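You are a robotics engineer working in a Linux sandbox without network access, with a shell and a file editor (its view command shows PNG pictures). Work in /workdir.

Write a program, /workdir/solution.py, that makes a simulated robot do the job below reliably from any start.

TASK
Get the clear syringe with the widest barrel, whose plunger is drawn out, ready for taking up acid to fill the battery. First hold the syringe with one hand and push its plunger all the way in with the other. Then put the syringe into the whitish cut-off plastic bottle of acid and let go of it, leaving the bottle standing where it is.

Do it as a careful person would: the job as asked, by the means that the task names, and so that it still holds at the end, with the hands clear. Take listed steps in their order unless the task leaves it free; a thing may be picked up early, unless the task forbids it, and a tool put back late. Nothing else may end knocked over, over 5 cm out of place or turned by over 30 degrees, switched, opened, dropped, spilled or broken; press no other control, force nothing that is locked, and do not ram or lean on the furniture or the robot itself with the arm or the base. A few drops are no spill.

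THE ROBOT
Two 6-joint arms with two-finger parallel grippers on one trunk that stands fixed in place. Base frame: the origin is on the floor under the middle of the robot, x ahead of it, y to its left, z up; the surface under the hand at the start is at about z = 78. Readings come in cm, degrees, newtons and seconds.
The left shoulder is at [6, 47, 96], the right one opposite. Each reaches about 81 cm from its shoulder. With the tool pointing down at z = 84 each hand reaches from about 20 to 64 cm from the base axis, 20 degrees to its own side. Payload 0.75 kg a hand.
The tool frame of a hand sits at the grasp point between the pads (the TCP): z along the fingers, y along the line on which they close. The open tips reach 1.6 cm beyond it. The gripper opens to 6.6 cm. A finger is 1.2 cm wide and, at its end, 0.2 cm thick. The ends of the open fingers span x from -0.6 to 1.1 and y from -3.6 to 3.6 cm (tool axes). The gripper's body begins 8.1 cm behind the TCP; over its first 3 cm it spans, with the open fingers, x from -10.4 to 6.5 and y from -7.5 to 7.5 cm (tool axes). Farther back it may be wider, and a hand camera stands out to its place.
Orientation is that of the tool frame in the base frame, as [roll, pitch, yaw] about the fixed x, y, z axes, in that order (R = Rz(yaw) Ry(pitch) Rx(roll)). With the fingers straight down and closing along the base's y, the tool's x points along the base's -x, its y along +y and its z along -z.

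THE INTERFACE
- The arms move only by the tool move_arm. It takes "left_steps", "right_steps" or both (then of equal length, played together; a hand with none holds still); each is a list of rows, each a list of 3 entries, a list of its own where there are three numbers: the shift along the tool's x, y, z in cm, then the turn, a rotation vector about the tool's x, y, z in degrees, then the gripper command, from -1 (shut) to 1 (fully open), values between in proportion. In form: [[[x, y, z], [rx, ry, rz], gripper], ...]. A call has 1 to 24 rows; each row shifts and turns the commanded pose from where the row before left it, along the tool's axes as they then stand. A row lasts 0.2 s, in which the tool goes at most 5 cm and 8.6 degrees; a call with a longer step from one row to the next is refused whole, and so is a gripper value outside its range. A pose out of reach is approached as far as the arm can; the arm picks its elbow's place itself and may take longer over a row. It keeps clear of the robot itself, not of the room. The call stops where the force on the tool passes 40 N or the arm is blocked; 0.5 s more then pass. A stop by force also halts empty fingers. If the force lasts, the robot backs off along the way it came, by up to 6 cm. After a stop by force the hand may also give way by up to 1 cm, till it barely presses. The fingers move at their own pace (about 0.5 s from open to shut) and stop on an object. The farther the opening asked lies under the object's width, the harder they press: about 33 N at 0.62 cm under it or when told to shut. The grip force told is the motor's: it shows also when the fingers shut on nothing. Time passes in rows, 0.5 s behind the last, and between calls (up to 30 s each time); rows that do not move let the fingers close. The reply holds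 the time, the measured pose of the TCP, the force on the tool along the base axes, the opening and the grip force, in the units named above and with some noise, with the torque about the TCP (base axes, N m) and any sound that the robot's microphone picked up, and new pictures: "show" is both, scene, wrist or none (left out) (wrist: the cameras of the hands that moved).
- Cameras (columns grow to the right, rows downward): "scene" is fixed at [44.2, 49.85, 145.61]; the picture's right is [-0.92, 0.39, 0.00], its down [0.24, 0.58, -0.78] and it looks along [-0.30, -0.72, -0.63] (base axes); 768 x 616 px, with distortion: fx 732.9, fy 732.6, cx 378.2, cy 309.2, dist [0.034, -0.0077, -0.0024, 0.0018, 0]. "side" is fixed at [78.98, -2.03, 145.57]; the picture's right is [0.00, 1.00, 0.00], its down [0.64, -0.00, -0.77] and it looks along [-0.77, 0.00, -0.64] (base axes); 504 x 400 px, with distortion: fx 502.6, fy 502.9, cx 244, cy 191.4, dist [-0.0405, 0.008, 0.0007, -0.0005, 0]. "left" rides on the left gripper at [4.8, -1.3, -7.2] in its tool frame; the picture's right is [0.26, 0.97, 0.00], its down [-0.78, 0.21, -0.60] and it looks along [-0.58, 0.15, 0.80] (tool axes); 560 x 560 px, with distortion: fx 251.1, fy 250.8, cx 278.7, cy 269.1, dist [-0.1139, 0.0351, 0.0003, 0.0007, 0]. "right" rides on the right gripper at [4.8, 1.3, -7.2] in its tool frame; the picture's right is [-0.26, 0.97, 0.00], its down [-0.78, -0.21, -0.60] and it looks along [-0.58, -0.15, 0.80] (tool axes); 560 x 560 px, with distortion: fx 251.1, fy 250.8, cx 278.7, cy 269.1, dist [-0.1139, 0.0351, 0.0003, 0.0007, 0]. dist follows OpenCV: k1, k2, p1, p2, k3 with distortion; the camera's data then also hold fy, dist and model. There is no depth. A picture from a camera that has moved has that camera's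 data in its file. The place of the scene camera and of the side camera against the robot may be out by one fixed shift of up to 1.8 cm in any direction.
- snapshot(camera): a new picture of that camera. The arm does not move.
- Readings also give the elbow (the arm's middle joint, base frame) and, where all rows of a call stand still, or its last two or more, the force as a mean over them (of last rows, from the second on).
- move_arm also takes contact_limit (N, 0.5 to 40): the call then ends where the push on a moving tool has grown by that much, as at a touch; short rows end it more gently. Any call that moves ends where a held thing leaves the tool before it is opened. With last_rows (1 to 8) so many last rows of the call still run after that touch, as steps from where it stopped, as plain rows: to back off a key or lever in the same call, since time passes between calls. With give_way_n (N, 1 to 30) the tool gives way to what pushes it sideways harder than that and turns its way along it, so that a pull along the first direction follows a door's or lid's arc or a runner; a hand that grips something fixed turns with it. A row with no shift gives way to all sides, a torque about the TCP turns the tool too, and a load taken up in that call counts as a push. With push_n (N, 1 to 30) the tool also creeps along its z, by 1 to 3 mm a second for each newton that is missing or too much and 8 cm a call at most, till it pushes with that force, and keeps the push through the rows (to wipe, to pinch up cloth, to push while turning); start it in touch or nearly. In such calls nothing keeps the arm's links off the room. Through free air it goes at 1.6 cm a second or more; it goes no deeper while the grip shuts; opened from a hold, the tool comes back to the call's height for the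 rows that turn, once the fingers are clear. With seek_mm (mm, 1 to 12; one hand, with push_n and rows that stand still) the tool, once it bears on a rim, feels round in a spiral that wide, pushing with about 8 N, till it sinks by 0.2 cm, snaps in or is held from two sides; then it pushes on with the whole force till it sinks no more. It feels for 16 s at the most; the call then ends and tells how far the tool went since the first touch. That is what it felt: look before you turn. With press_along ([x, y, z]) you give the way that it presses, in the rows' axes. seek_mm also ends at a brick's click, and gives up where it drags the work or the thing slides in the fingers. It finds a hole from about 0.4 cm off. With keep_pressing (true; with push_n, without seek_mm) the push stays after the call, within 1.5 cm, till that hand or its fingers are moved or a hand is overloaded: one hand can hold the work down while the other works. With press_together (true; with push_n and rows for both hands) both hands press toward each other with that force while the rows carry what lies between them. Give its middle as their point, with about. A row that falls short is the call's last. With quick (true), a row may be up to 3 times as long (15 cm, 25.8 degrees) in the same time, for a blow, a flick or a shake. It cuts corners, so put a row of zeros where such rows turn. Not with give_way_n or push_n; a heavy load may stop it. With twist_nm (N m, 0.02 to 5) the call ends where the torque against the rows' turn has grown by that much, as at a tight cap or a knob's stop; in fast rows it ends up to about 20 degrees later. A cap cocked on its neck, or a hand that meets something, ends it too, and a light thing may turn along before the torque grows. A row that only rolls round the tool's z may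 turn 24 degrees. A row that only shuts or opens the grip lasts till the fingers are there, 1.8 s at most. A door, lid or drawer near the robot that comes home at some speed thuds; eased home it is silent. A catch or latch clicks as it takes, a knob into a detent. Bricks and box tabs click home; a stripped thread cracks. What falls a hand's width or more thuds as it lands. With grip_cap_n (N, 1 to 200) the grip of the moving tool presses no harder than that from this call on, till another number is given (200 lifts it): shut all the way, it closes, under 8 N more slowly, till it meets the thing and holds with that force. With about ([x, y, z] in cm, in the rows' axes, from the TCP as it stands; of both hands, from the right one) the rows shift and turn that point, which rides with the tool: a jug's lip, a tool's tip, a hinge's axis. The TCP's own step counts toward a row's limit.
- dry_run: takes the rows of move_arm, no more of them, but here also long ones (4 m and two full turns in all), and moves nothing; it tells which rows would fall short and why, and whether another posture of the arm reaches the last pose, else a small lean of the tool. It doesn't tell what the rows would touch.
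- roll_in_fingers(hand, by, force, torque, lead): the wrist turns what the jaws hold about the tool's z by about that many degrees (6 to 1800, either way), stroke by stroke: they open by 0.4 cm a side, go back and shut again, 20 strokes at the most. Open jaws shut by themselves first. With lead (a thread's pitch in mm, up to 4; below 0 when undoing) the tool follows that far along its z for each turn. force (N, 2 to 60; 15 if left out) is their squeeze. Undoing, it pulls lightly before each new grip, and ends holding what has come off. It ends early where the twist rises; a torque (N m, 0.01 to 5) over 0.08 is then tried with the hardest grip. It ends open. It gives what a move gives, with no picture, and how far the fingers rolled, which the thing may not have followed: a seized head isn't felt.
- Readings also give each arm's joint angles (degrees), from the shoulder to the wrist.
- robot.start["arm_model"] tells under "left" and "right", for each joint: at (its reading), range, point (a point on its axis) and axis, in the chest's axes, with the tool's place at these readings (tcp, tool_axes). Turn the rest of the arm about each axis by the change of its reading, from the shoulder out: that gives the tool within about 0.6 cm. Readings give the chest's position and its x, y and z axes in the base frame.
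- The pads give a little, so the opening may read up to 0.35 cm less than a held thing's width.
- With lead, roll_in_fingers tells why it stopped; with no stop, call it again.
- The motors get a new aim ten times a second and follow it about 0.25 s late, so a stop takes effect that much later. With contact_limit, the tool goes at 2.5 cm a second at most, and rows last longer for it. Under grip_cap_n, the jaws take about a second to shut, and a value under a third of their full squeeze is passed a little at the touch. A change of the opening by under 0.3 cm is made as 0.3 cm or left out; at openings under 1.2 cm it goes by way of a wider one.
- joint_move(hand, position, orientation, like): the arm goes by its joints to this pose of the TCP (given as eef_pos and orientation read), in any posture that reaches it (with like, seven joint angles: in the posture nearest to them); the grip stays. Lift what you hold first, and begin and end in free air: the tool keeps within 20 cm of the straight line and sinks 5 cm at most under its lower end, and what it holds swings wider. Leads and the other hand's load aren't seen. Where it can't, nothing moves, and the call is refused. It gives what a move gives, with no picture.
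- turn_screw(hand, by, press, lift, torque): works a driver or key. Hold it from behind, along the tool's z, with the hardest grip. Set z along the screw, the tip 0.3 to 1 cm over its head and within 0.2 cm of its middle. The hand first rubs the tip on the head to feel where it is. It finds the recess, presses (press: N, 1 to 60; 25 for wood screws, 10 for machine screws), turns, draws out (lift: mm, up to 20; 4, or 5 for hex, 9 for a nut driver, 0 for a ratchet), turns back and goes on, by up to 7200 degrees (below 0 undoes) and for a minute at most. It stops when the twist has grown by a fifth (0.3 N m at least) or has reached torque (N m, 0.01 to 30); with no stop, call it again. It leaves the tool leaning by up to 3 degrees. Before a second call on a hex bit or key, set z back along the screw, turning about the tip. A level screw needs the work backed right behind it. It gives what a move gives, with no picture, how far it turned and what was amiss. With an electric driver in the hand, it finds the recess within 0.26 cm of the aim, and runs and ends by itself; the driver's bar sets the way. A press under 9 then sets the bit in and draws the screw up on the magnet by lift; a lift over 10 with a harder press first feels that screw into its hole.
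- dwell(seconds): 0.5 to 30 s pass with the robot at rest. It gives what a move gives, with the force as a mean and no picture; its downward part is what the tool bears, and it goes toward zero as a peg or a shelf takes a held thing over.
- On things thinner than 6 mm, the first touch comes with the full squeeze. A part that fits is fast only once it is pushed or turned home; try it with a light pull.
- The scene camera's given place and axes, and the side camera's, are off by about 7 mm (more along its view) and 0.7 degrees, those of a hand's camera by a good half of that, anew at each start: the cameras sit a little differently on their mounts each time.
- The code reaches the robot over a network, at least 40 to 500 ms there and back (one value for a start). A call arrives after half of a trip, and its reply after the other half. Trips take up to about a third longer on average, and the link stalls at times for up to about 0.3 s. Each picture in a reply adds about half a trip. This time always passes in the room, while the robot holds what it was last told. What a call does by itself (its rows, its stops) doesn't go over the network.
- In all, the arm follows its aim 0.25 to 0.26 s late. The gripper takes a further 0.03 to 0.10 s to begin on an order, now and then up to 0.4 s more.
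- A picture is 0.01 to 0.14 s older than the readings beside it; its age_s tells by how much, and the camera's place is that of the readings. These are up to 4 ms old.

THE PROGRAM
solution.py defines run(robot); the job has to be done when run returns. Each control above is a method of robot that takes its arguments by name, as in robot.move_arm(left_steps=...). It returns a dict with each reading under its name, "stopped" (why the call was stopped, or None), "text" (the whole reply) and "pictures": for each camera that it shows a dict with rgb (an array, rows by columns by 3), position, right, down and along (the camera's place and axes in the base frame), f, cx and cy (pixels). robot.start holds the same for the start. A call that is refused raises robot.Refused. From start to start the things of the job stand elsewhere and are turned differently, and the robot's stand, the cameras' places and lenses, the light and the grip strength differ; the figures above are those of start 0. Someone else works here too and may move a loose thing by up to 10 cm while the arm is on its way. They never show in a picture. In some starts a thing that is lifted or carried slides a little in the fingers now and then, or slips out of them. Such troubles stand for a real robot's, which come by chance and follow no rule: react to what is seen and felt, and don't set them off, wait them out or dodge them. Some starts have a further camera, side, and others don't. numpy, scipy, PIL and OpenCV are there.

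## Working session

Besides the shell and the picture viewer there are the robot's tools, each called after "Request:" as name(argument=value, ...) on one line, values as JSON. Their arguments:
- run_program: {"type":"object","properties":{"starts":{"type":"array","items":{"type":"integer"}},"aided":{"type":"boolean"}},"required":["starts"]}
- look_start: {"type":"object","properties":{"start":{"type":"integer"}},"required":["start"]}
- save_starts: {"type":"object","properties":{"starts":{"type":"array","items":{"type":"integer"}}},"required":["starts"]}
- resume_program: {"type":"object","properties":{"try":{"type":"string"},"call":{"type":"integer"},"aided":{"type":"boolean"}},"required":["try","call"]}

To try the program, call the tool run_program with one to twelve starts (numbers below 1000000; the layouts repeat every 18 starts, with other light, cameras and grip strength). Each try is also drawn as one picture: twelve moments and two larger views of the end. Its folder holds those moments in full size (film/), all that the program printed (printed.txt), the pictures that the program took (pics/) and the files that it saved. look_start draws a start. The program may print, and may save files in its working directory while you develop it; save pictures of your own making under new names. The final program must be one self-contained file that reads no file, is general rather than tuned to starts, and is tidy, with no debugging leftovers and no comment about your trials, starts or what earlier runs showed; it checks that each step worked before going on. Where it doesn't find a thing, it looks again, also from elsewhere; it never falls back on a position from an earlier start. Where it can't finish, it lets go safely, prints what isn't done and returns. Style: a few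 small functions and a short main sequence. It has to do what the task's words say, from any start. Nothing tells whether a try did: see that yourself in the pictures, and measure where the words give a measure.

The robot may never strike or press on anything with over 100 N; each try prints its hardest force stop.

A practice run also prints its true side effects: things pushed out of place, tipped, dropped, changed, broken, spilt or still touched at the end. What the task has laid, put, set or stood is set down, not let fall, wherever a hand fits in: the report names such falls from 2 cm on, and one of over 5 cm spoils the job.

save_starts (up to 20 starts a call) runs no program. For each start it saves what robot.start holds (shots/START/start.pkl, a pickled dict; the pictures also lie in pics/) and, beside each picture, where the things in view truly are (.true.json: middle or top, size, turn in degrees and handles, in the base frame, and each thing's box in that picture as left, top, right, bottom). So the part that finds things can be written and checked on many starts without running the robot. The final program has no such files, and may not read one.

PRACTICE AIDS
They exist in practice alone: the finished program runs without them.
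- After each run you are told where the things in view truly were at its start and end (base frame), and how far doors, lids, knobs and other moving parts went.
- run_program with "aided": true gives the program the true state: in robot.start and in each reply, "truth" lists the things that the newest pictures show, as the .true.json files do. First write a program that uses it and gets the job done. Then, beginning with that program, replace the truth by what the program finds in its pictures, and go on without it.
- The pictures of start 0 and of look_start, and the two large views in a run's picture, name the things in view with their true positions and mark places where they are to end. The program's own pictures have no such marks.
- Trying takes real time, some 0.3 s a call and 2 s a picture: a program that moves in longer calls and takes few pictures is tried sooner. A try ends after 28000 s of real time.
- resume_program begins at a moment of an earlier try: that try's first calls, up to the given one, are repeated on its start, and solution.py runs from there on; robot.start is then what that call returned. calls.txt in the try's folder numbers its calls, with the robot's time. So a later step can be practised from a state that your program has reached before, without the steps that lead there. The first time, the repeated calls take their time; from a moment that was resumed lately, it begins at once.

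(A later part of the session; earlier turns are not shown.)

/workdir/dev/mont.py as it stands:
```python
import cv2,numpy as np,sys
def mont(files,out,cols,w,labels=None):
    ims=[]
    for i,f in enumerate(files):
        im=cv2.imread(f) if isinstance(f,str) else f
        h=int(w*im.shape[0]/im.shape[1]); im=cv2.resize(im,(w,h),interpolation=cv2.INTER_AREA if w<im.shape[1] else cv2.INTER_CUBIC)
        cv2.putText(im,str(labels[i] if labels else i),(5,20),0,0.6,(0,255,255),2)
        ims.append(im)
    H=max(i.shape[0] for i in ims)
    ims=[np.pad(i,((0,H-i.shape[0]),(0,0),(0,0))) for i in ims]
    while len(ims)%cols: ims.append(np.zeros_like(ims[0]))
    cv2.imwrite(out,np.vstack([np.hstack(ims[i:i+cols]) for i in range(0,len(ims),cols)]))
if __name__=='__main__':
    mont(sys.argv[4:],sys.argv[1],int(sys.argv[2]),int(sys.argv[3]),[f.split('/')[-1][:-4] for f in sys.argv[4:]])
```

View /workdir/dev/m_scene.png

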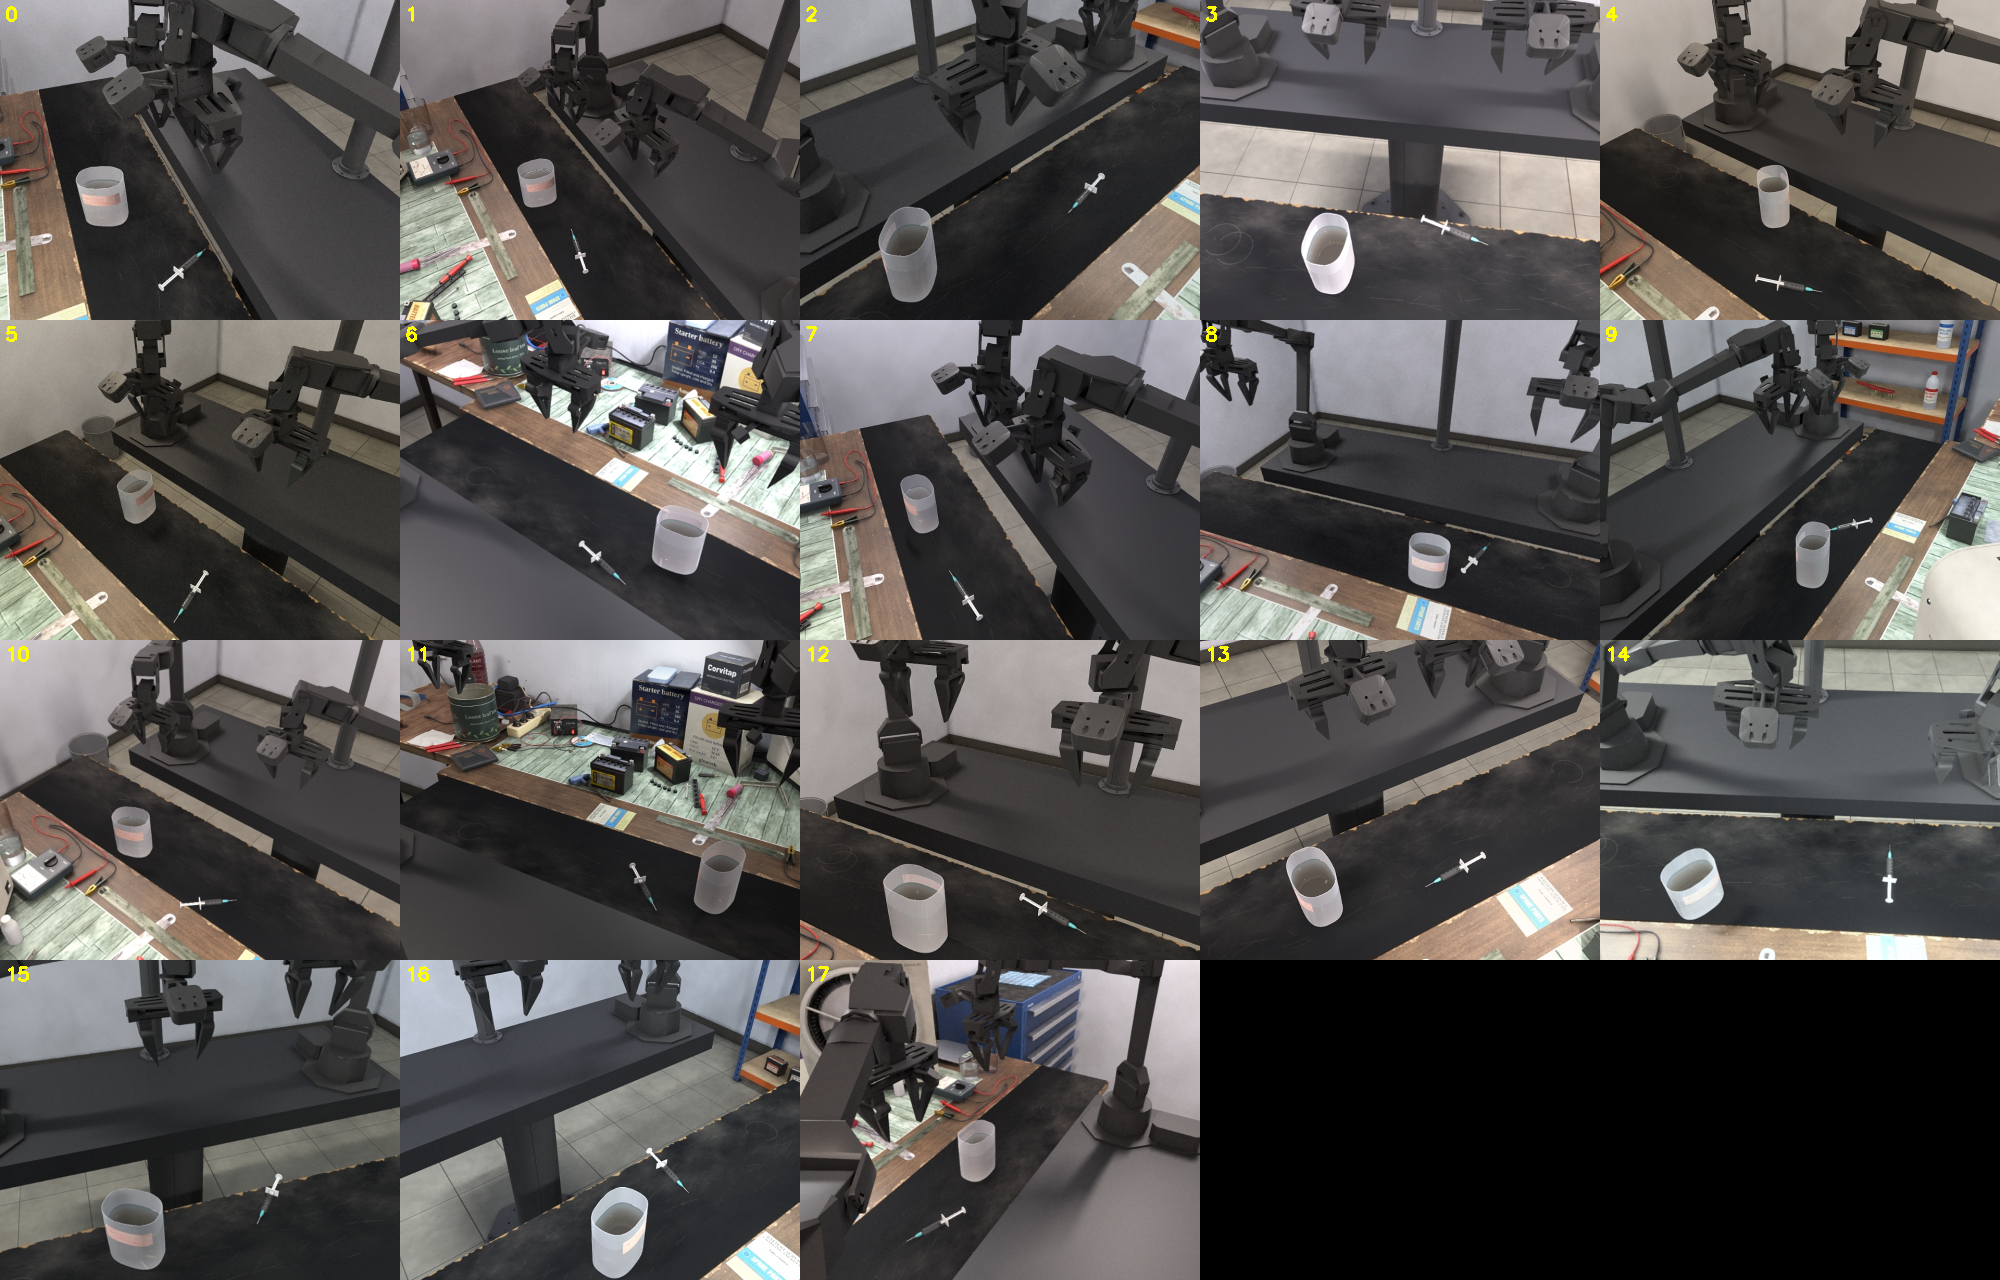

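View /workdir/dev/m_right.png

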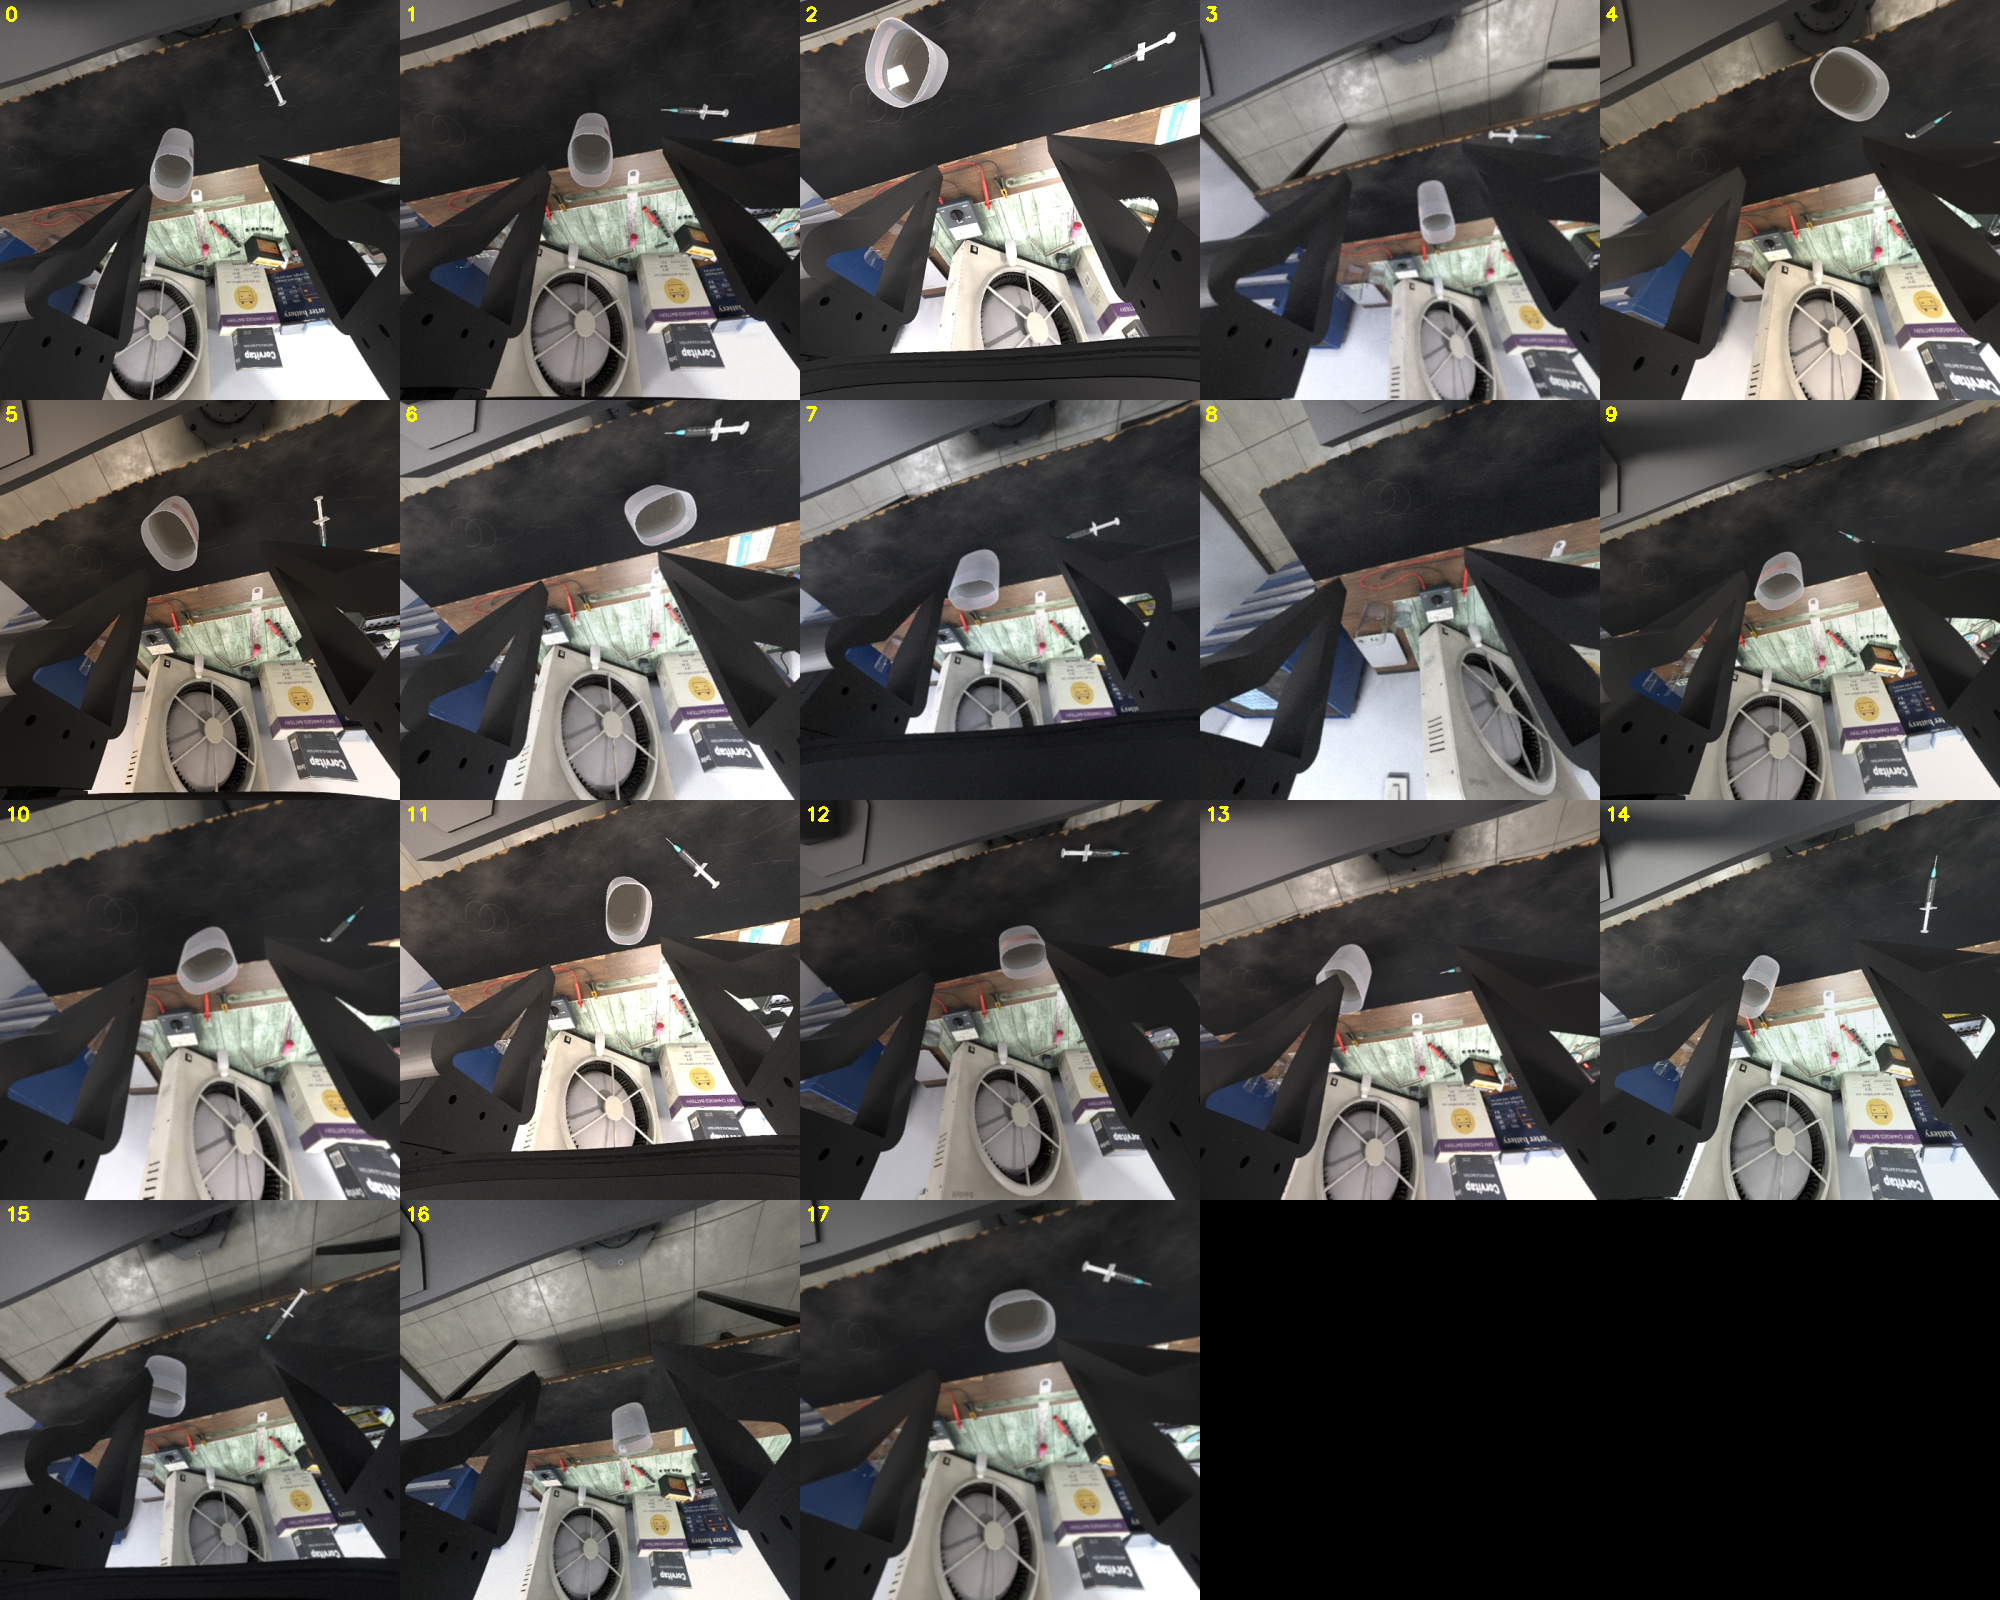

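```bash
cd /workdir && cat > dev/crops.py <<'E'
import json,cv2,sys,numpy as np
sys.path.insert(0,'dev')
from mont import mont
ims=[];lab=[]
for s in [0,2,3,5,12,13,14,16]:
    c='scene'
    t={o['name']:o for o in json.load(open(f'shots/{s}/pics/000_{c}.true.json'))['things']}
    a=t['wide syringe']['box'];b=t['wide syringe plunger']['box']
    x0,y0,x1,y1=min(a[0],b[0]),min(a[1],b[1]),max(a[2],b[2]),max(a[3],b[3])
    cx,cy=(x0+x1)//2,(y0+y1)//2;r=max(x1-x0,y1-y0)//2+8
    im=cv2.imread(f'shots/{s}/pics/000_{c}.png');im=np.pad(im,((200,200),(200,200),(0,0)))
    ims.append(im[cy-r+200:cy+r+200,cx-r+200:cx+r+200]);lab.append(s)
mont(ims,'dev/a.png',4,450,lab)
E
python3 dev/crops.py; python3 -c "
import pickle
for s in range(18):
    d=pickle.load(open(f'shots/{s}/start.pkl','rb'))
    print(s,[(c,p['rgb'].shape[:2],p['f'],p['cx'],p['cy'],p['model'],p['dist'][0]) for c,p in d['pictures'].items() if c!='left'], d['pictures']['side']['position'])
"
```

```text
0 [('scene', (616, 768), 732.9, 378.2, 309.2, 'radial', np.float64(0.034)), ('right', (560, 560), 251.1, 278.7, 269.1, 'radial', np.float64(-0.1139)), ('side', (400, 504), 502.6, 244.0, 191.4, 'radial', np.float64(-0.0405))] [ 78.98  -2.03 145.57]
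1 [('scene', (616, 768), 821.0, 378.2, 309.2, 'radial', np.float64(0.034)), ('right', (560, 560), 251.1, 278.7, 269.1, 'radial', np.float64(-0.1139)), ('side', (400, 504), 497.8, 244.0, 191.4, 'radial', np.float64(-0.0405))] [ 74.   -31.06 149.81]
2 [('scene', (616, 768), 821.0, 378.2, 309.2, 'radial', np.float64(0.034)), ('right', (560, 560), 251.1, 278.7, 269.1, 'radial', np.float64(-0.1139)), ('side', (400, 504), 464.5, 244.0, 191.4, 'radial', np.float64(-0.0405))] [ -6.46  41.58 141.91]
3 [('scene', (616, 768), 821.0, 378.2, 309.2, 'radial', np.float64(0.034)), ('right', (560, 560), 251.1, 278.7, 269.1, 'radial', np.float64(-0.1139)), ('side', (400, 504), 530.4, 244.0, 191.4, 'radial', np.float64(-0.0405))] [ 41.72 -46.34 154.83]
4 [('scene', (616, 768), 657.8, 378.2, 309.2, 'radial', np.float64(0.034)), ('right', (560, 560), 251.1, 278.7, 269.1, 'radial', np.float64(-0.1139)), ('side', (400, 504), 530.4, 244.0, 191.4, 'radial', np.float64(-0.0405))] [ 72.92 -36.85 145.77]
5 [('scene', (616, 768), 615.5, 378.2, 309.2, 'radial', np.float64(0.034)), ('right', (560, 560), 251.1, 278.7, 269.1, 'radial', np.float64(-0.1139)), ('side', (400, 504), 530.4, 244.0, 191.4, 'radial', np.float64(-0.0405))] [ 81.1  -60.51 183.49]
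6 [('scene', (616, 768), 821.0, 378.2, 309.2, 'radial', np.float64(0.034)), ('right', (560, 560), 251.1, 278.7, 269.1, 'radial', np.float64(-0.1139)), ('side', (400, 504), 530.4, 244.0, 191.4, 'radial', np.float64(-0.0405))] [ 81.88 -48.55 177.55]
7 [('scene', (616, 768), 652.0, 378.2, 309.2, 'radial', np.float64(0.034)), ('right', (560, 560), 251.1, 278.7, 269.1, 'radial', np.float64(-0.1139)), ('side', (400, 504), 530.4, 244.0, 191.4, 'radial', np.float64(-0.0405))] [ 10.11 -58.39 145.37]
8 [('scene', (616, 768), 594.4, 378.2, 309.2, 'radial', np.float64(0.034)), ('right', (560, 560), 251.1, 278.7, 269.1, 'radial', np.float64(-0.1139)), ('side', (400, 504), 530.4, 244.0, 191.4, 'radial', np.float64(-0.0405))] [-45.94  62.13 167.52]
9 [('scene', (616, 768), 821.0, 378.2, 309.2, 'radial', np.float64(0.034)), ('right', (560, 560), 251.1, 278.7, 269.1, 'radial', np.float64(-0.1139)), ('side', (400, 504), 530.4, 244.0, 191.4, 'radial', np.float64(-0.0405))] [ 82.6   69.39 154.39]
10 [('scene', (616, 768), 821.0, 378.2, 309.2, 'radial', np.float64(0.034)), ('right', (560, 560), 251.1, 278.7, 269.1, 'radial', np.float64(-0.1139)), ('side', (400, 504), 505.3, 244.0, 191.4, 'radial', np.float64(-0.0405))] [ 72.97 -57.6  146.83]
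11 [('scene', (616, 768), 821.0, 378.2, 309.2, 'radial', np.float64(0.034)), ('right', (560, 560), 251.1, 278.7, 269.1, 'radial', np.float64(-0.1139)), ('side', (400, 504), 435.8, 244.0, 191.4, 'radial', np.float64(-0.0405))] [ 12.3   60.66 168.24]
12 [('scene', (616, 768), 821.0, 378.2, 309.2, 'radial', np.float64(0.034)), ('right', (560, 560), 251.1, 278.7, 269.1, 'radial', np.float64(-0.1139)), ('side', (400, 504), 530.4, 244.0, 191.4, 'radial', np.float64(-0.0405))] [ 44.09 -58.77 148.03]
13 [('scene', (616, 768), 821.0, 378.2, 309.2, 'radial', np.float64(0.034)), ('right', (560, 560), 251.1, 278.7, 269.1, 'radial', np.float64(-0.1139)), ('side', (400, 504), 530.4, 244.0, 191.4, 'radial', np.float64(-0.0405))] [ 82.96  43.44 180.04]
14 [('scene', (616, 768), 793.9, 378.2, 309.2, 'radial', np.float64(0.034)), ('right', (560, 560), 251.1, 278.7, 269.1, 'radial', np.float64(-0.1139)), ('side', (400, 504), 405.2, 244.0, 191.4, 'radial', np.float64(-0.0405))] [ 25.15  49.78 157.95]
15 [('scene', (616, 768), 770.6, 378.2, 309.2, 'radial', np.float64(0.034)), ('right', (560, 560), 251.1, 278.7, 269.1, 'radial', np.float64(-0.1139)), ('side', (400, 504), 437.6, 244.0, 191.4, 'radial', np.float64(-0.0405))] [ 47.23  55.61 142.2 ]
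16 [('scene', (616, 768), 759.8, 378.2, 309.2, 'radial', np.float64(0.034)), ('right', (560, 560), 251.1, 278.7, 269.1, 'radial', np.float64(-0.1139)), ('side', (400, 504), 493.2, 244.0, 191.4, 'radial', np.float64(-0.0405))] [ 58.64  60.2  141.55]
17 [('scene', (616, 768), 719.0, 378.2, 309.2, 'radial', np.float64(0.034)), ('right', (560, 560), 251.1, 278.7, 269.1, 'radial', np.float64(-0.1139)), ('side', (400, 504), 509.9, 244.0, 191.4, 'radial', np.float64(-0.0405))] [ 75.66 -18.56 142.7 ]
```

View /workdir/dev/a.png

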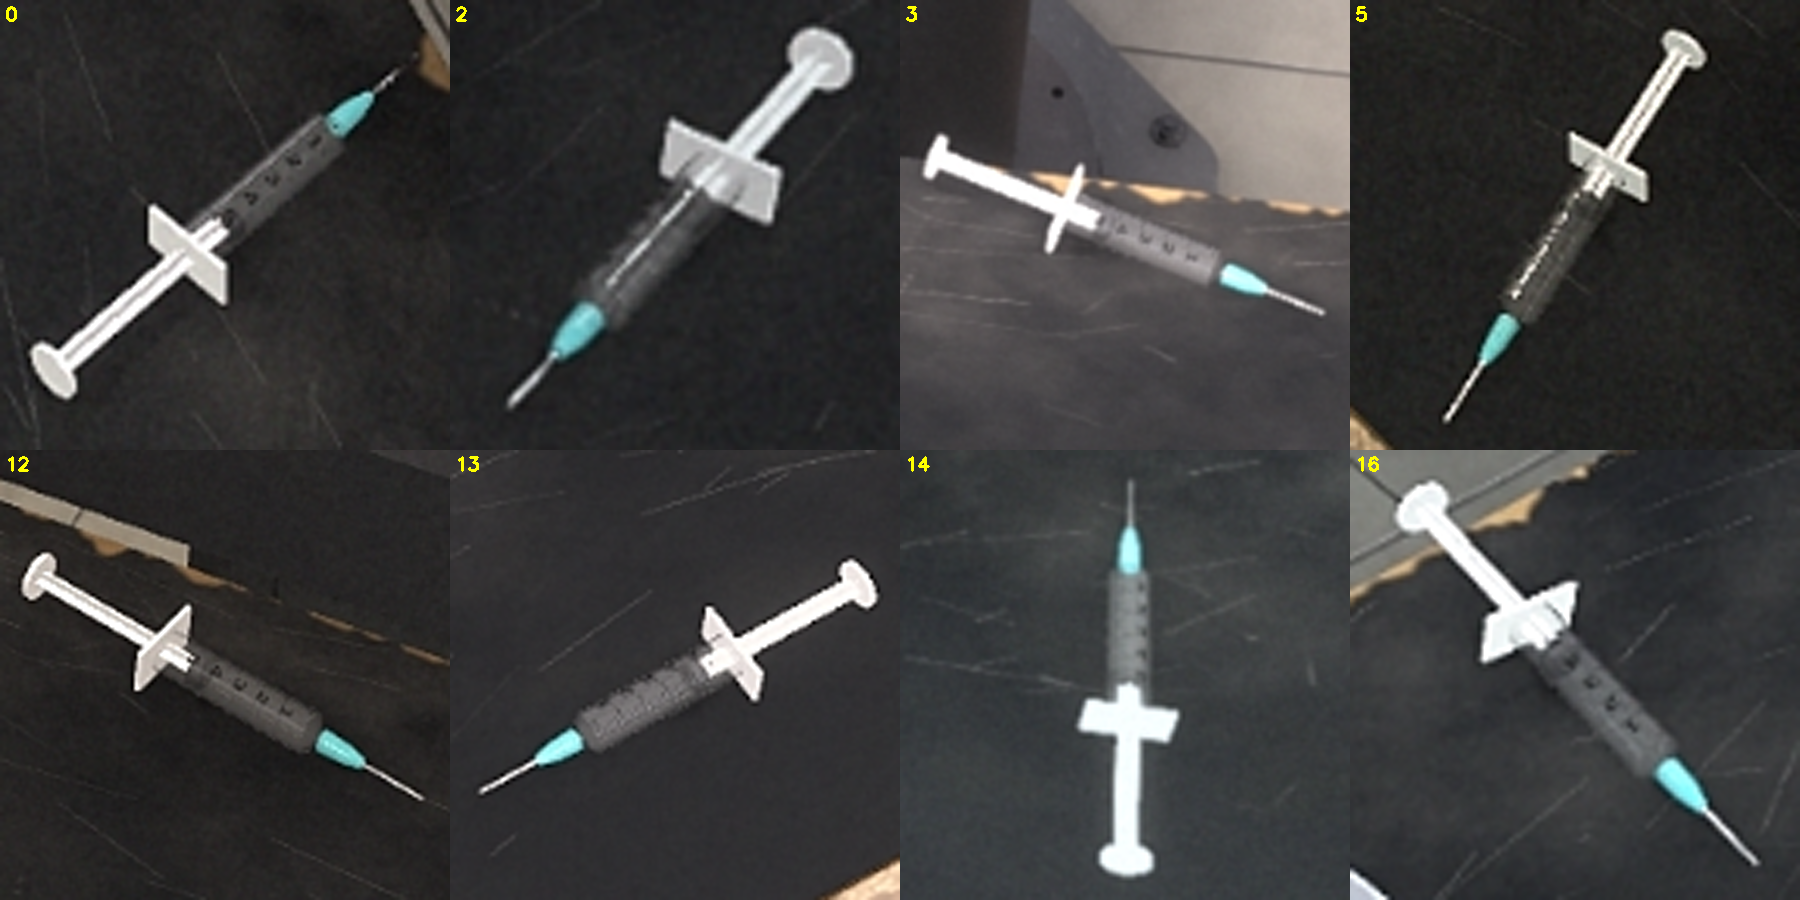

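View /workdir/shots/12/pics/000_scene.png

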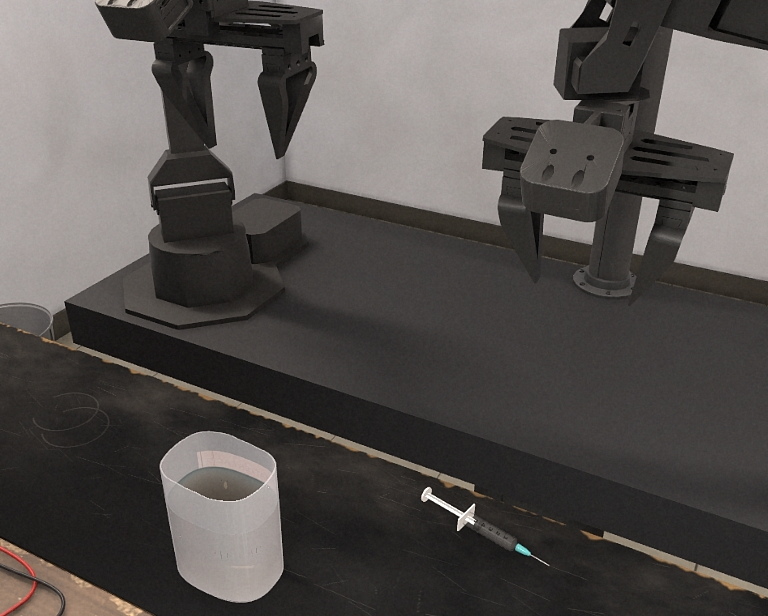

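```bash
cd /workdir && cat > solution.py <<'E'
import numpy as np, pickle
from scipy.spatial.transform import Rotation as Rot
np.set_printoptions(precision=2, suppress=True)
def unit(v): v=np.asarray(v,float); return v/np.linalg.norm(v)
def frame(z,x):
    z=unit(z); x=unit(np.asarray(x,float)-np.dot(x,z)*z); return np.column_stack([x,np.cross(z,x),z])
LOG=[]
class Arm:
    def __init__(s,robot,name):
        s.robot,s.name=robot,name; s.read(robot.start); s.cp,s.cR=s.p.copy(),s.R.copy(); s.g=1.0
    def read(s,r):
        s.r=r; s.p=np.array(r[s.name+'_eef_pos']); s.R=Rot.from_euler('xyz',r[s.name+'_orientation'],degrees=True).as_matrix()
    def rows(s,p,R,step=3.0,turn=7.0):
        rv=Rot.from_matrix(s.cR.T@R).as_rotvec(degrees=True); d=p-s.cp
        n=max(1,int(np.ceil(max(np.linalg.norm(d)/step,np.linalg.norm(rv)/turn))))
        out=[];Rk=s.cR
        for k in range(n):
            out.append([(Rk.T@d/n).tolist(),(rv/n).tolist(),s.g]); Rk=Rk@Rot.from_rotvec(rv/n,degrees=True).as_matrix()
        return out
    def go(s,tag,p=None,R=None,g=None,step=3.0,wait=0,**kw):
        p=s.cp if p is None else np.array(p,float); R=s.cR if R is None else R
        if g is not None: s.g=g
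        rows=s.rows(p,R,step)+[[[0,0,0],[0,0,0],s.g]]*wait
        show=kw.pop('show',None)
        for i in range(0,len(rows),24):
            k=dict(kw)
            if show and i+24>=len(rows): k['show']=show
            r=s.robot.move_arm(**{s.name+'_steps':rows[i:i+24]},**k)
        s.cp,s.cR=p,R; s.read(r)
        n=s.name
        print(tag,n,'t',r['time_s'],'p',s.p,'err',s.p-p,'rot',Rot.from_matrix(s.R@R.T).as_rotvec(degrees=True),'F',r[n+'_contact_force'],'w',r[n+'_grip_width'],r[n+'_grasp_force'],'q',r[n+'_joint angles'],r['stopped'])
        for t in r.get('truth',[]) or []:
            if 'syringe' in t['name']: print('    ',t)
        LOG.append((tag,n,r)); pickle.dump(LOG,open('log.pkl','wb'))
        return r
def truth(r): return {t['name']:t for t in r['truth']}
def run(robot):
    print(robot.start['truth'][:3]); print([a for a in dir(robot) if not a.startswith('_')])
    LOG.append(('start','',robot.start))
    T=truth(robot.start); c=np.array(T['wide syringe']['centre']); a=np.array(T['wide syringe plunger']['axis']); a[2]=0; a=unit(a)
    L,B=Arm(robot,'left'),Arm(robot,'right')
    for i in range(2): L.go('still')
    B.go('park',[32,-28,108],g=-1,show='wrist')
    gp=c+a*2.2
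    R=frame([0,0,-1],a)
    L.go('hover',[gp[0],gp[1],92],R,show='both')
    L.go('still')
    L.go('hover2',[gp[0],gp[1],84],R,g=0.3,show='both')
    for z in [82,81,80.5,80,79.5,79,78.5]:
        r=L.go('down',[gp[0],gp[1],z],R,wait=2)
    print(r['text'])
    L.go('up',[gp[0],gp[1],80],R,wait=2,show='both')
    L.go('grip',g=-1,wait=3,show='both')
    L.go('lift',[gp[0],gp[1],86],R,show='both')
    L.go('lift',[gp[0],gp[1],96],R,show='both')
    r=robot.snapshot(camera='left'); print(r.keys(), r['text'])
    r=robot.dry_run(left_steps=[[[0,0,0],[0,0,170],-1],[[0,0,0],[0,0,170],-1]]); print(r)
E
```

```text
(no output)
```

Request:
run_program(starts=[4], aided=true)

```text
start 4: the program ran to its end; ended at 23 s after 19 calls; force stops 0; side effects: wide syringe is still touched; picture: runs/002_start4/film.png
truly, at the start (base frame, cm): wide syringe middle [43.2, 4.9, 78.7], turned 112.0 degrees; wide syringe plunger middle [45.8, -1.4, 78.9], slid to 3.5 (shut 0.0, open 4.2); cut-off plastic bottle middle [29.8, -12.1, 84.3], turned 44.0 degrees; blue and yellow business card middle [56.8, 15.2, 78.0], turned 1.0 degrees; white business card middle [56.8, 20.8, 78.0], turned 1.0 degrees; voltmeter clip middle [62.2, -27.0, 78.5], turned 5.0 degrees; tarnished steel ruler middle [61.8, -10.0, 78.1], turned -91.0 degrees
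truly, at the end (base frame, cm): wide syringe middle [43.2, 4.8, 91.9], turned 108.0 degrees; wide syringe plunger middle [45.3, -1.6, 92.1], slid to 3.5 (shut 0.0, open 4.2); cut-off plastic bottle middle [29.8, -12.1, 84.3], turned 44.0 degrees; blue and yellow business card middle [56.8, 15.2, 78.0], turned 1.0 degrees; tarnished steel ruler middle [61.8, -10.0, 78.1], turned -91.0 degrees; white business card middle [56.8, 20.8, 78.0], turned 1.0 degrees; bright steel ruler middle [69.8, -8.1, 78.0], turned 172.0 degrees; rubber cell cap middle [76.8, 8.5, 78.4], turned -90.0 degrees; rubber cell cap middle [77.0, 9.9, 78.4], turned -90.0 degrees; rubber cell cap middle [77.5, 11.9, 78.4], turned -90.0 degrees; voltmeter clip middle [62.2, -27.0, 78.5], turned 5.0 degrees; rubber cell cap middle [77.9, 13.3, 78.4], turned -90.0 degrees; voltmeter clip jaw middle [62.1, -28.0, 78.5], turned to -0.0 degrees (shut 0.0, open 27.0); rubber cell cap middle [78.9, 14.7, 78.4], turned -90.0 degrees; black meter lead middle [55.1, -42.2, 78.3]; blue T-handle wrench middle [66.4, 28.3, 78.6], turned -114.0 degrees
truly, parts that move: wide syringe plunger slides from 0 (shut) to 42 (open) mm: 35 at the start, 35 to 35 on the way, 35 at the end; voltmeter clip jaw turns from 0 (shut) to 27 (open) degrees: -0 at the start, -0 to -0 on the way, -0 at the end
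ulder); short by 0.1 cm and 3.0 degrees; another posture of the arm reaches the last pose)', 'truth': [{'name': 'wide syringe', 'centre': [43.2, 4.8, 91.9], 'size': [9.2, 2.8, 1.6], 'yaw': 108.0, 'tilt': 2, 'foot_top_z': [90.9, 92.9]}, {'name': 'wide syringe plunger', 'centre': [45.3, -1.6, 92.1], 'handles': [[46.1, -4.0, 92.2]], 'moves': 'slides', 'axis': [0.31, -0.95, 0.03], 'now': 3.5, 'shut_open': [0.0, 4.2]}, {'name': 'cut-off plastic bottle', 'centre': [29.8, -12.1, 84.3], 'size': [9.8, 7.2, 12.5], 'yaw': 44.0, 'tilt': 0, 'foot_top_z': [78.0, 90.5]}, {'name': 'blue and yellow business card', 'centre': [56.8, 15.2, 78.0], 'size': [9.0, 5.5, 0.0], 'yaw': 1.0, 'tilt': 0, 'foot_top_z': [78.0, 78.0]}, {'name': 'tarnished steel ruler', 'centre': [61.8, -10.0, 78.1], 'size': [33.0, 3.0, 0.1], 'yaw': -91.0, 'tilt': 0, 'foot_top_z': [78.0, 78.3]}, {'name': 'white business card', 'centre': [56.8, 20.8, 78.0], 'size': [9.0, 5.5, 0.0], 'yaw': 1.0, 'tilt': 0, 'foot_top_z': [78.0, 78.0]}, {'name': 'bright steel ruler', 'centre': [69.8, -8.1, 78.0], 'size': [28.0, 2.9, 0.1], 'yaw': 172.0, 'tilt': 0, 'foot_top_z': [78.0, 78.1]}, {'name': 'rubber cell cap', 'centre': [77.0, 9.9, 78.4], 'size': [1.1, 1.1, 0.8], 'yaw': -90.0, 'tilt': 0, 'foot_top_z': [78.0, 78.8]}, {'name': 'rubber cell cap', 'centre': [77.5, 11.9, 78.4], 'size': [1.1, 1.1, 0.8], 'yaw': -90.0, 'tilt': 0, 'foot_top_z': [78.0, 78.8]}, {'name': 'voltmeter clip', 'centre': [62.2, -27.0, 78.5], 'size': [6.7, 1.1, 1.0], 'yaw': 5.0, 'tilt': 0, 'foot_top_z': [78.0, 79.0]}, {'name': 'rubber cell cap', 'centre': [77.9, 13.3, 78.4], 'size': [1.1, 1.1, 0.8], 'yaw': -90.0, 'tilt': 0, 'foot_top_z': [78.0, 78.8]}, {'name': 'voltmeter clip jaw', 'centre': [62.1, -28.0, 78.5], 'handles': [[59.8, -28.7, 78.5]], 'moves': 'turns', 'axis':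 [0.0, 0.0, -1.0], 'pivot': [62.5, -27.5, 78.5], 'now': -0.0, 'shut_open': [0.0, 27.0]}, {'name': 'rubber cell cap', 'centre': [78.9, 14.7, 78.4], 'size': [1.1, 1.1, 0.8], 'yaw': -90.0, 'tilt': 0, 'foot_top_z': [78.0, 78.8]}, {'name': 'black meter lead', 'centre': [55.1, -42.2, 78.3], 'corners': [[58.9, -27.0, 78.5], [54.9, -27.7, 78.2], [55.6, -55.7, 78.4], [56.0, -55.4, 78.3]], 'top_z': 79.2}, {'name': 'blue T-handle wrench', 'centre': [66.4, 28.3, 78.6], 'size': [15.7, 8.1, 2.0], 'yaw': -114.0, 'tilt': 4, 'foot_top_z': [77.0, 80.3]}, {'name': 'red test probe', 'centre': [63.9, -32.3, 78.8], 'size': [11.1, 1.8, 1.8], 'yaw': -8.0, 'tilt': 4, 'foot_top_z': [77.5, 80.1]}], 'pictures': {}}
```

```bash
cd /workdir && ls runs/002_start4 runs/002_start4/pics | head -70 | tr '\n' ' '; cut -c1-420 runs/002_start4/printed.txt | grep -v "^     {" | grep -v "^left_\|^right_\|^chest"; grep "^     {" runs/002_start4/printed.txt | cut -c1-140 | tail -8; head -c 900 runs/002_start4/calls.txt
```

```text
runs/002_start4: calls.txt film film.png log.pkl pics printed.txt solution.py  runs/002_start4/pics: 000_left.json 000_left.png 000_right.json 000_right.png 000_scene.json 000_scene.png 000_side.json 000_side.png 003_right.json 003_right.png 004_left.json 004_left.png 004_scene.json 004_scene.png 006_left.json 006_left.png 006_scene.json 006_scene.png 015_left.json 015_left.png 015_scene.json 015_scene.png 016_left.json 016_left.png 016_scene.json 016_scene.png 017_left.json 017_left.png 017_scene.json 017_scene.png 018_left.json 018_left.png 018_scene.json 018_scene.png 019_left.json 019_left.png [{'name': 'wide syringe', 'centre': [43.2, 4.9, 78.7], 'size': [9.2, 2.8, 1.6], 'yaw': 112.0, 'tilt': 1, 'foot_top_z': [77.8, 79.6]}, {'name': 'wide syringe plunger', 'centre': [45.8, -1.4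, 78.9], 'handles': [[46.8, -3.7, 78.9]], 'moves': 'slides', 'axis': [0.38, -0.92, 0.02], 'now': 3.5, 'shut_open': [0.0, 4.2]}, {'name': 'cut-off plastic bottle', 'centre': [29.8, -12.1, 84.3], 'size': [9.8, 7.2, 12.5], 'yaw': 44.0,
['Refused', 'start']
still left t 0.8 p [ 28.22   7.   108.94] err [ 0.04 -0.03  0.  ] rot [-0.1 -0.1  0. ] F [5.5, -9.7, 8.6] w 6.6 0.1 q [61.0, 22.5, 0.0, 53.1, 0.0, 105.2, 60.9] None
still left t 1.6 p [ 28.22   7.   108.94] err [ 0.04 -0.03  0.  ] rot [-0.1 -0.1  0. ] F [6.0, -9.3, 7.4] w 6.6 0.0 q [61.0, 22.5, 0.0, 53.1, 0.0, 105.2, 60.9] None
park right t 3.0 p [ 32.21 -27.64 107.6 ] err [ 0.21  0.36 -0.4 ] rot [-0.4   0.7   0.11] F [12.8, 10.0, 6.9] w 0.0 20.1 q [36.5, -5.3, 0.0, 93.1, 0.0, 93.8, 36.4] None
hover left t 7.0 p [43.9   2.65 92.35] err [-0.14 -0.22  0.35] rot [-0.26  0.11 -0.64] F [-10.7, 13.7, -1.7] w 6.6 0.0 q [49.4, 60.5, 0.0, 16.5, 0.3, 102.8, 161.2] None
still left t 7.8 p [43.92  2.63 92.33] err [-0.12 -0.24  0.33] rot [-0.26  0.11 -0.54] F [-11.0, 12.1, -0.8] w 6.6 0.0 q [49.4, 60.8, 0.0, 16.1, 0.3, 103.0, 161.3] None
hover2 left t 9.0 p [43.72  2.94 82.84] err [-0.32  0.07 -1.16] rot [ 0.94  1.14 -0.33] F [20.0, -24.2, -0.9] w 4.3 0.1 q [49.3, 58.8, 0.0, 38.2, 0.3, 84.5, 161.3] None
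down left t 10.3 p [43.86  2.75 81.8 ] err [-0.18 -0.12 -0.2 ] rot [ 0.13  0.48 -0.34] F [12.7, -14.0, 2.7] w 4.3 0.1 q [49.3, 58.7, 0.0, 40.3, 0.3, 81.3, 161.3] None
down left t 11.5 p [44.08  2.51 81.75] err [ 0.04 -0.36  0.75] rot [-0.59 -0.13 -0.34] F [4.8, -5.0, 6.1] w 4.3 0.1 q [49.3, 58.8, 0.0, 40.3, 0.3, 80.3, 161.3] None
down left t 12.7 p [44.06  2.53 81.18] err [ 0.02 -0.34  0.68] rot [-0.5  -0.1  -0.34] F [6.0, -8.2, 4.3] w 4.3 0.1 q [49.3, 59.0, 0.0, 40.9, 0.3, 79.6, 161.3] None
down left t 13.9 p [44.06  2.52 80.77] err [ 0.02 -0.35  0.77] rot [-0.59 -0.13 -0.34] F [5.7, -6.9, 5.1] w 4.3 0.1 q [49.3, 59.3, 0.0, 41.2, 0.3, 78.9, 161.4] None
down left t 15.0 p [44.08  2.51 80.25] err [ 0.04 -0.36  0.75] rot [-0.59 -0.13 -0.34] F [5.6, -7.2, 4.3] w 4.3 0.1 q [49.4, 59.8, 0.0, 41.3, 0.3, 78.4, 161.4] None
down left t 16.2 p [44.1   2.49 79.69] err [ 0.06 -0.38  0.69] rot [-0.59 -0.13 -0.34] F [7.2, -6.5, 5.9] w 4.3 0.0 q [49.4, 60.3, 0.0, 41.4, 0.3, 77.8, 161.4] None
down left t 17.4 p [44.13  2.48 79.61] err [ 0.09 -0.39  1.11] rot [-0.69 -0.17 -0.04] F [7.6, -8.6, 9.2] w 4.28 0.0 q [49.3, 60.3, 0.0, 41.4, 0.3, 77.6, 161.6] None
time_s: 17.4
left joints allow a turn about the tool's z of: [330.0, -10.0]
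up left t 18.6 p [43.98  2.6  79.62] err [-0.06 -0.27 -0.38] rot [-0.26  0.11 -0.34] F [5.8, -7.6, -1.2] w 4.3 1.1 q [49.4, 60.3, 0.0, 41.4, 0.3, 78.1, 161.3] None
grip left t 20.3 p [43.89  2.73 79.61] err [-0.15 -0.14 -0.39] rot [ 0.03  0.45 -0.24] F [17.1, -20.0, 2.1] w 1.19 27.2 q [49.3, 60.3, 0.0, 41.5, 0.3, 78.5, 161.5] None
lift left t 21.4 p [43.62  3.03 83.8 ] err [-0.42  0.16 -2.2 ] rot [ 1.38  1.65 -0.23] F [-4.0, 5.2, -8.4] w 1.19 27.4 q [49.3, 58.7, 0.0, 36.6, 0.3, 86.8, 161.5] None
lift left t 22.6 p [43.9   2.72 92.83] err [-0.14 -0.15 -3.17] rot [-0.45  0.03 -0.34] F [-9.3, 9.7, -0.1] w 1.19 26.9 q [49.3, 60.7, 0.0, 15.3, 0.3, 103.7, 161.5] None
dict_keys(['stopped', 'text', 'taken', 'truth', 'pictures']) taken
{'stopped': None, 'text': 'left hand would fall short: row 2 (row 2: joint 6 at its end (1 is at the shoulder); short by 0.1 cm and 3.0 degrees; another posture of the arm reaches the last pose)', 'left hand would fall short': 'row 2 (row 2: joint 6 at its end (1 is at the shoulder); short by 0.1 cm and 3.0 degrees; another posture of the arm reaches the last pose)', 'truth': [{'name': 'wide syringe', 'centre': [43.2
     {'name': 'wide syringe', 'centre': [43.2, 4.9, 78.7], 'size': [9.2, 2.8, 1.6], 'yaw': 112.0, 'tilt': 1, 'foot_top_z': [77.8, 79.6]}
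     {'name': 'wide syringe plunger', 'centre': [45.8, -1.4, 78.9], 'handles': [[46.8, -3.7, 78.9]], 'moves': 'slides', 'axis': [0.38, -0.92
     {'name': 'wide syringe', 'centre': [43.1, 4.9, 78.7], 'size': [9.2, 2.8, 1.6], 'yaw': 109.0, 'tilt': 1, 'foot_top_z': [77.8, 79.6]}
     {'name': 'wide syringe plunger', 'centre': [45.3, -1.5, 78.8], 'handles': [[46.1, -3.9, 78.9]], 'moves': 'slides', 'axis': [0.33, -0.94
     {'name': 'wide syringe', 'centre': [42.8, 5.2, 82.9], 'size': [9.2, 2.8, 1.6], 'yaw': 109.0, 'tilt': 1, 'foot_top_z': [82.1, 83.8]}
     {'name': 'wide syringe plunger', 'centre': [45.0, -1.2, 82.9], 'handles': [[45.8, -3.6, 82.9]], 'moves': 'slides', 'axis': [0.32, -0.95
     {'name': 'wide syringe', 'centre': [43.2, 4.8, 91.9], 'size': [9.2, 2.8, 1.6], 'yaw': 108.0, 'tilt': 2, 'foot_top_z': [90.9, 92.9]}
     {'name': 'wide syringe plunger', 'centre': [45.3, -1.6, 92.1], 'handles': [[46.1, -4.0, 92.2]], 'moves': 'slides', 'axis': [0.31, -0.95
1 0.8 s move_arm
2 1.6 s move_arm
3 3.0 s move_arm
4 7.0 s move_arm
5 7.8 s move_arm
6 9.0 s move_arm
7 10.3 s move_arm
8 11.5 s move_arm
9 12.7 s move_arm
10 13.9 s move_arm
11 15.0 s move_arm
12 16.2 s move_arm
13 17.4 s move_arm
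14 18.6 s move_arm
15 20.3 s move_arm
16 21.4 s move_arm
17 22.6 s move_arm
18 22.8 s snapshot
19 22.9 s dry_run
```

```bash
cd /workdir && P=runs/002_start4/pics; python3 dev/mont.py dev/a.png 3 560 $P/003_right.png $P/004_left.png $P/006_left.png $P/015_left.png $P/016_left.png $P/018_left.png
```

```text
(no output)
```

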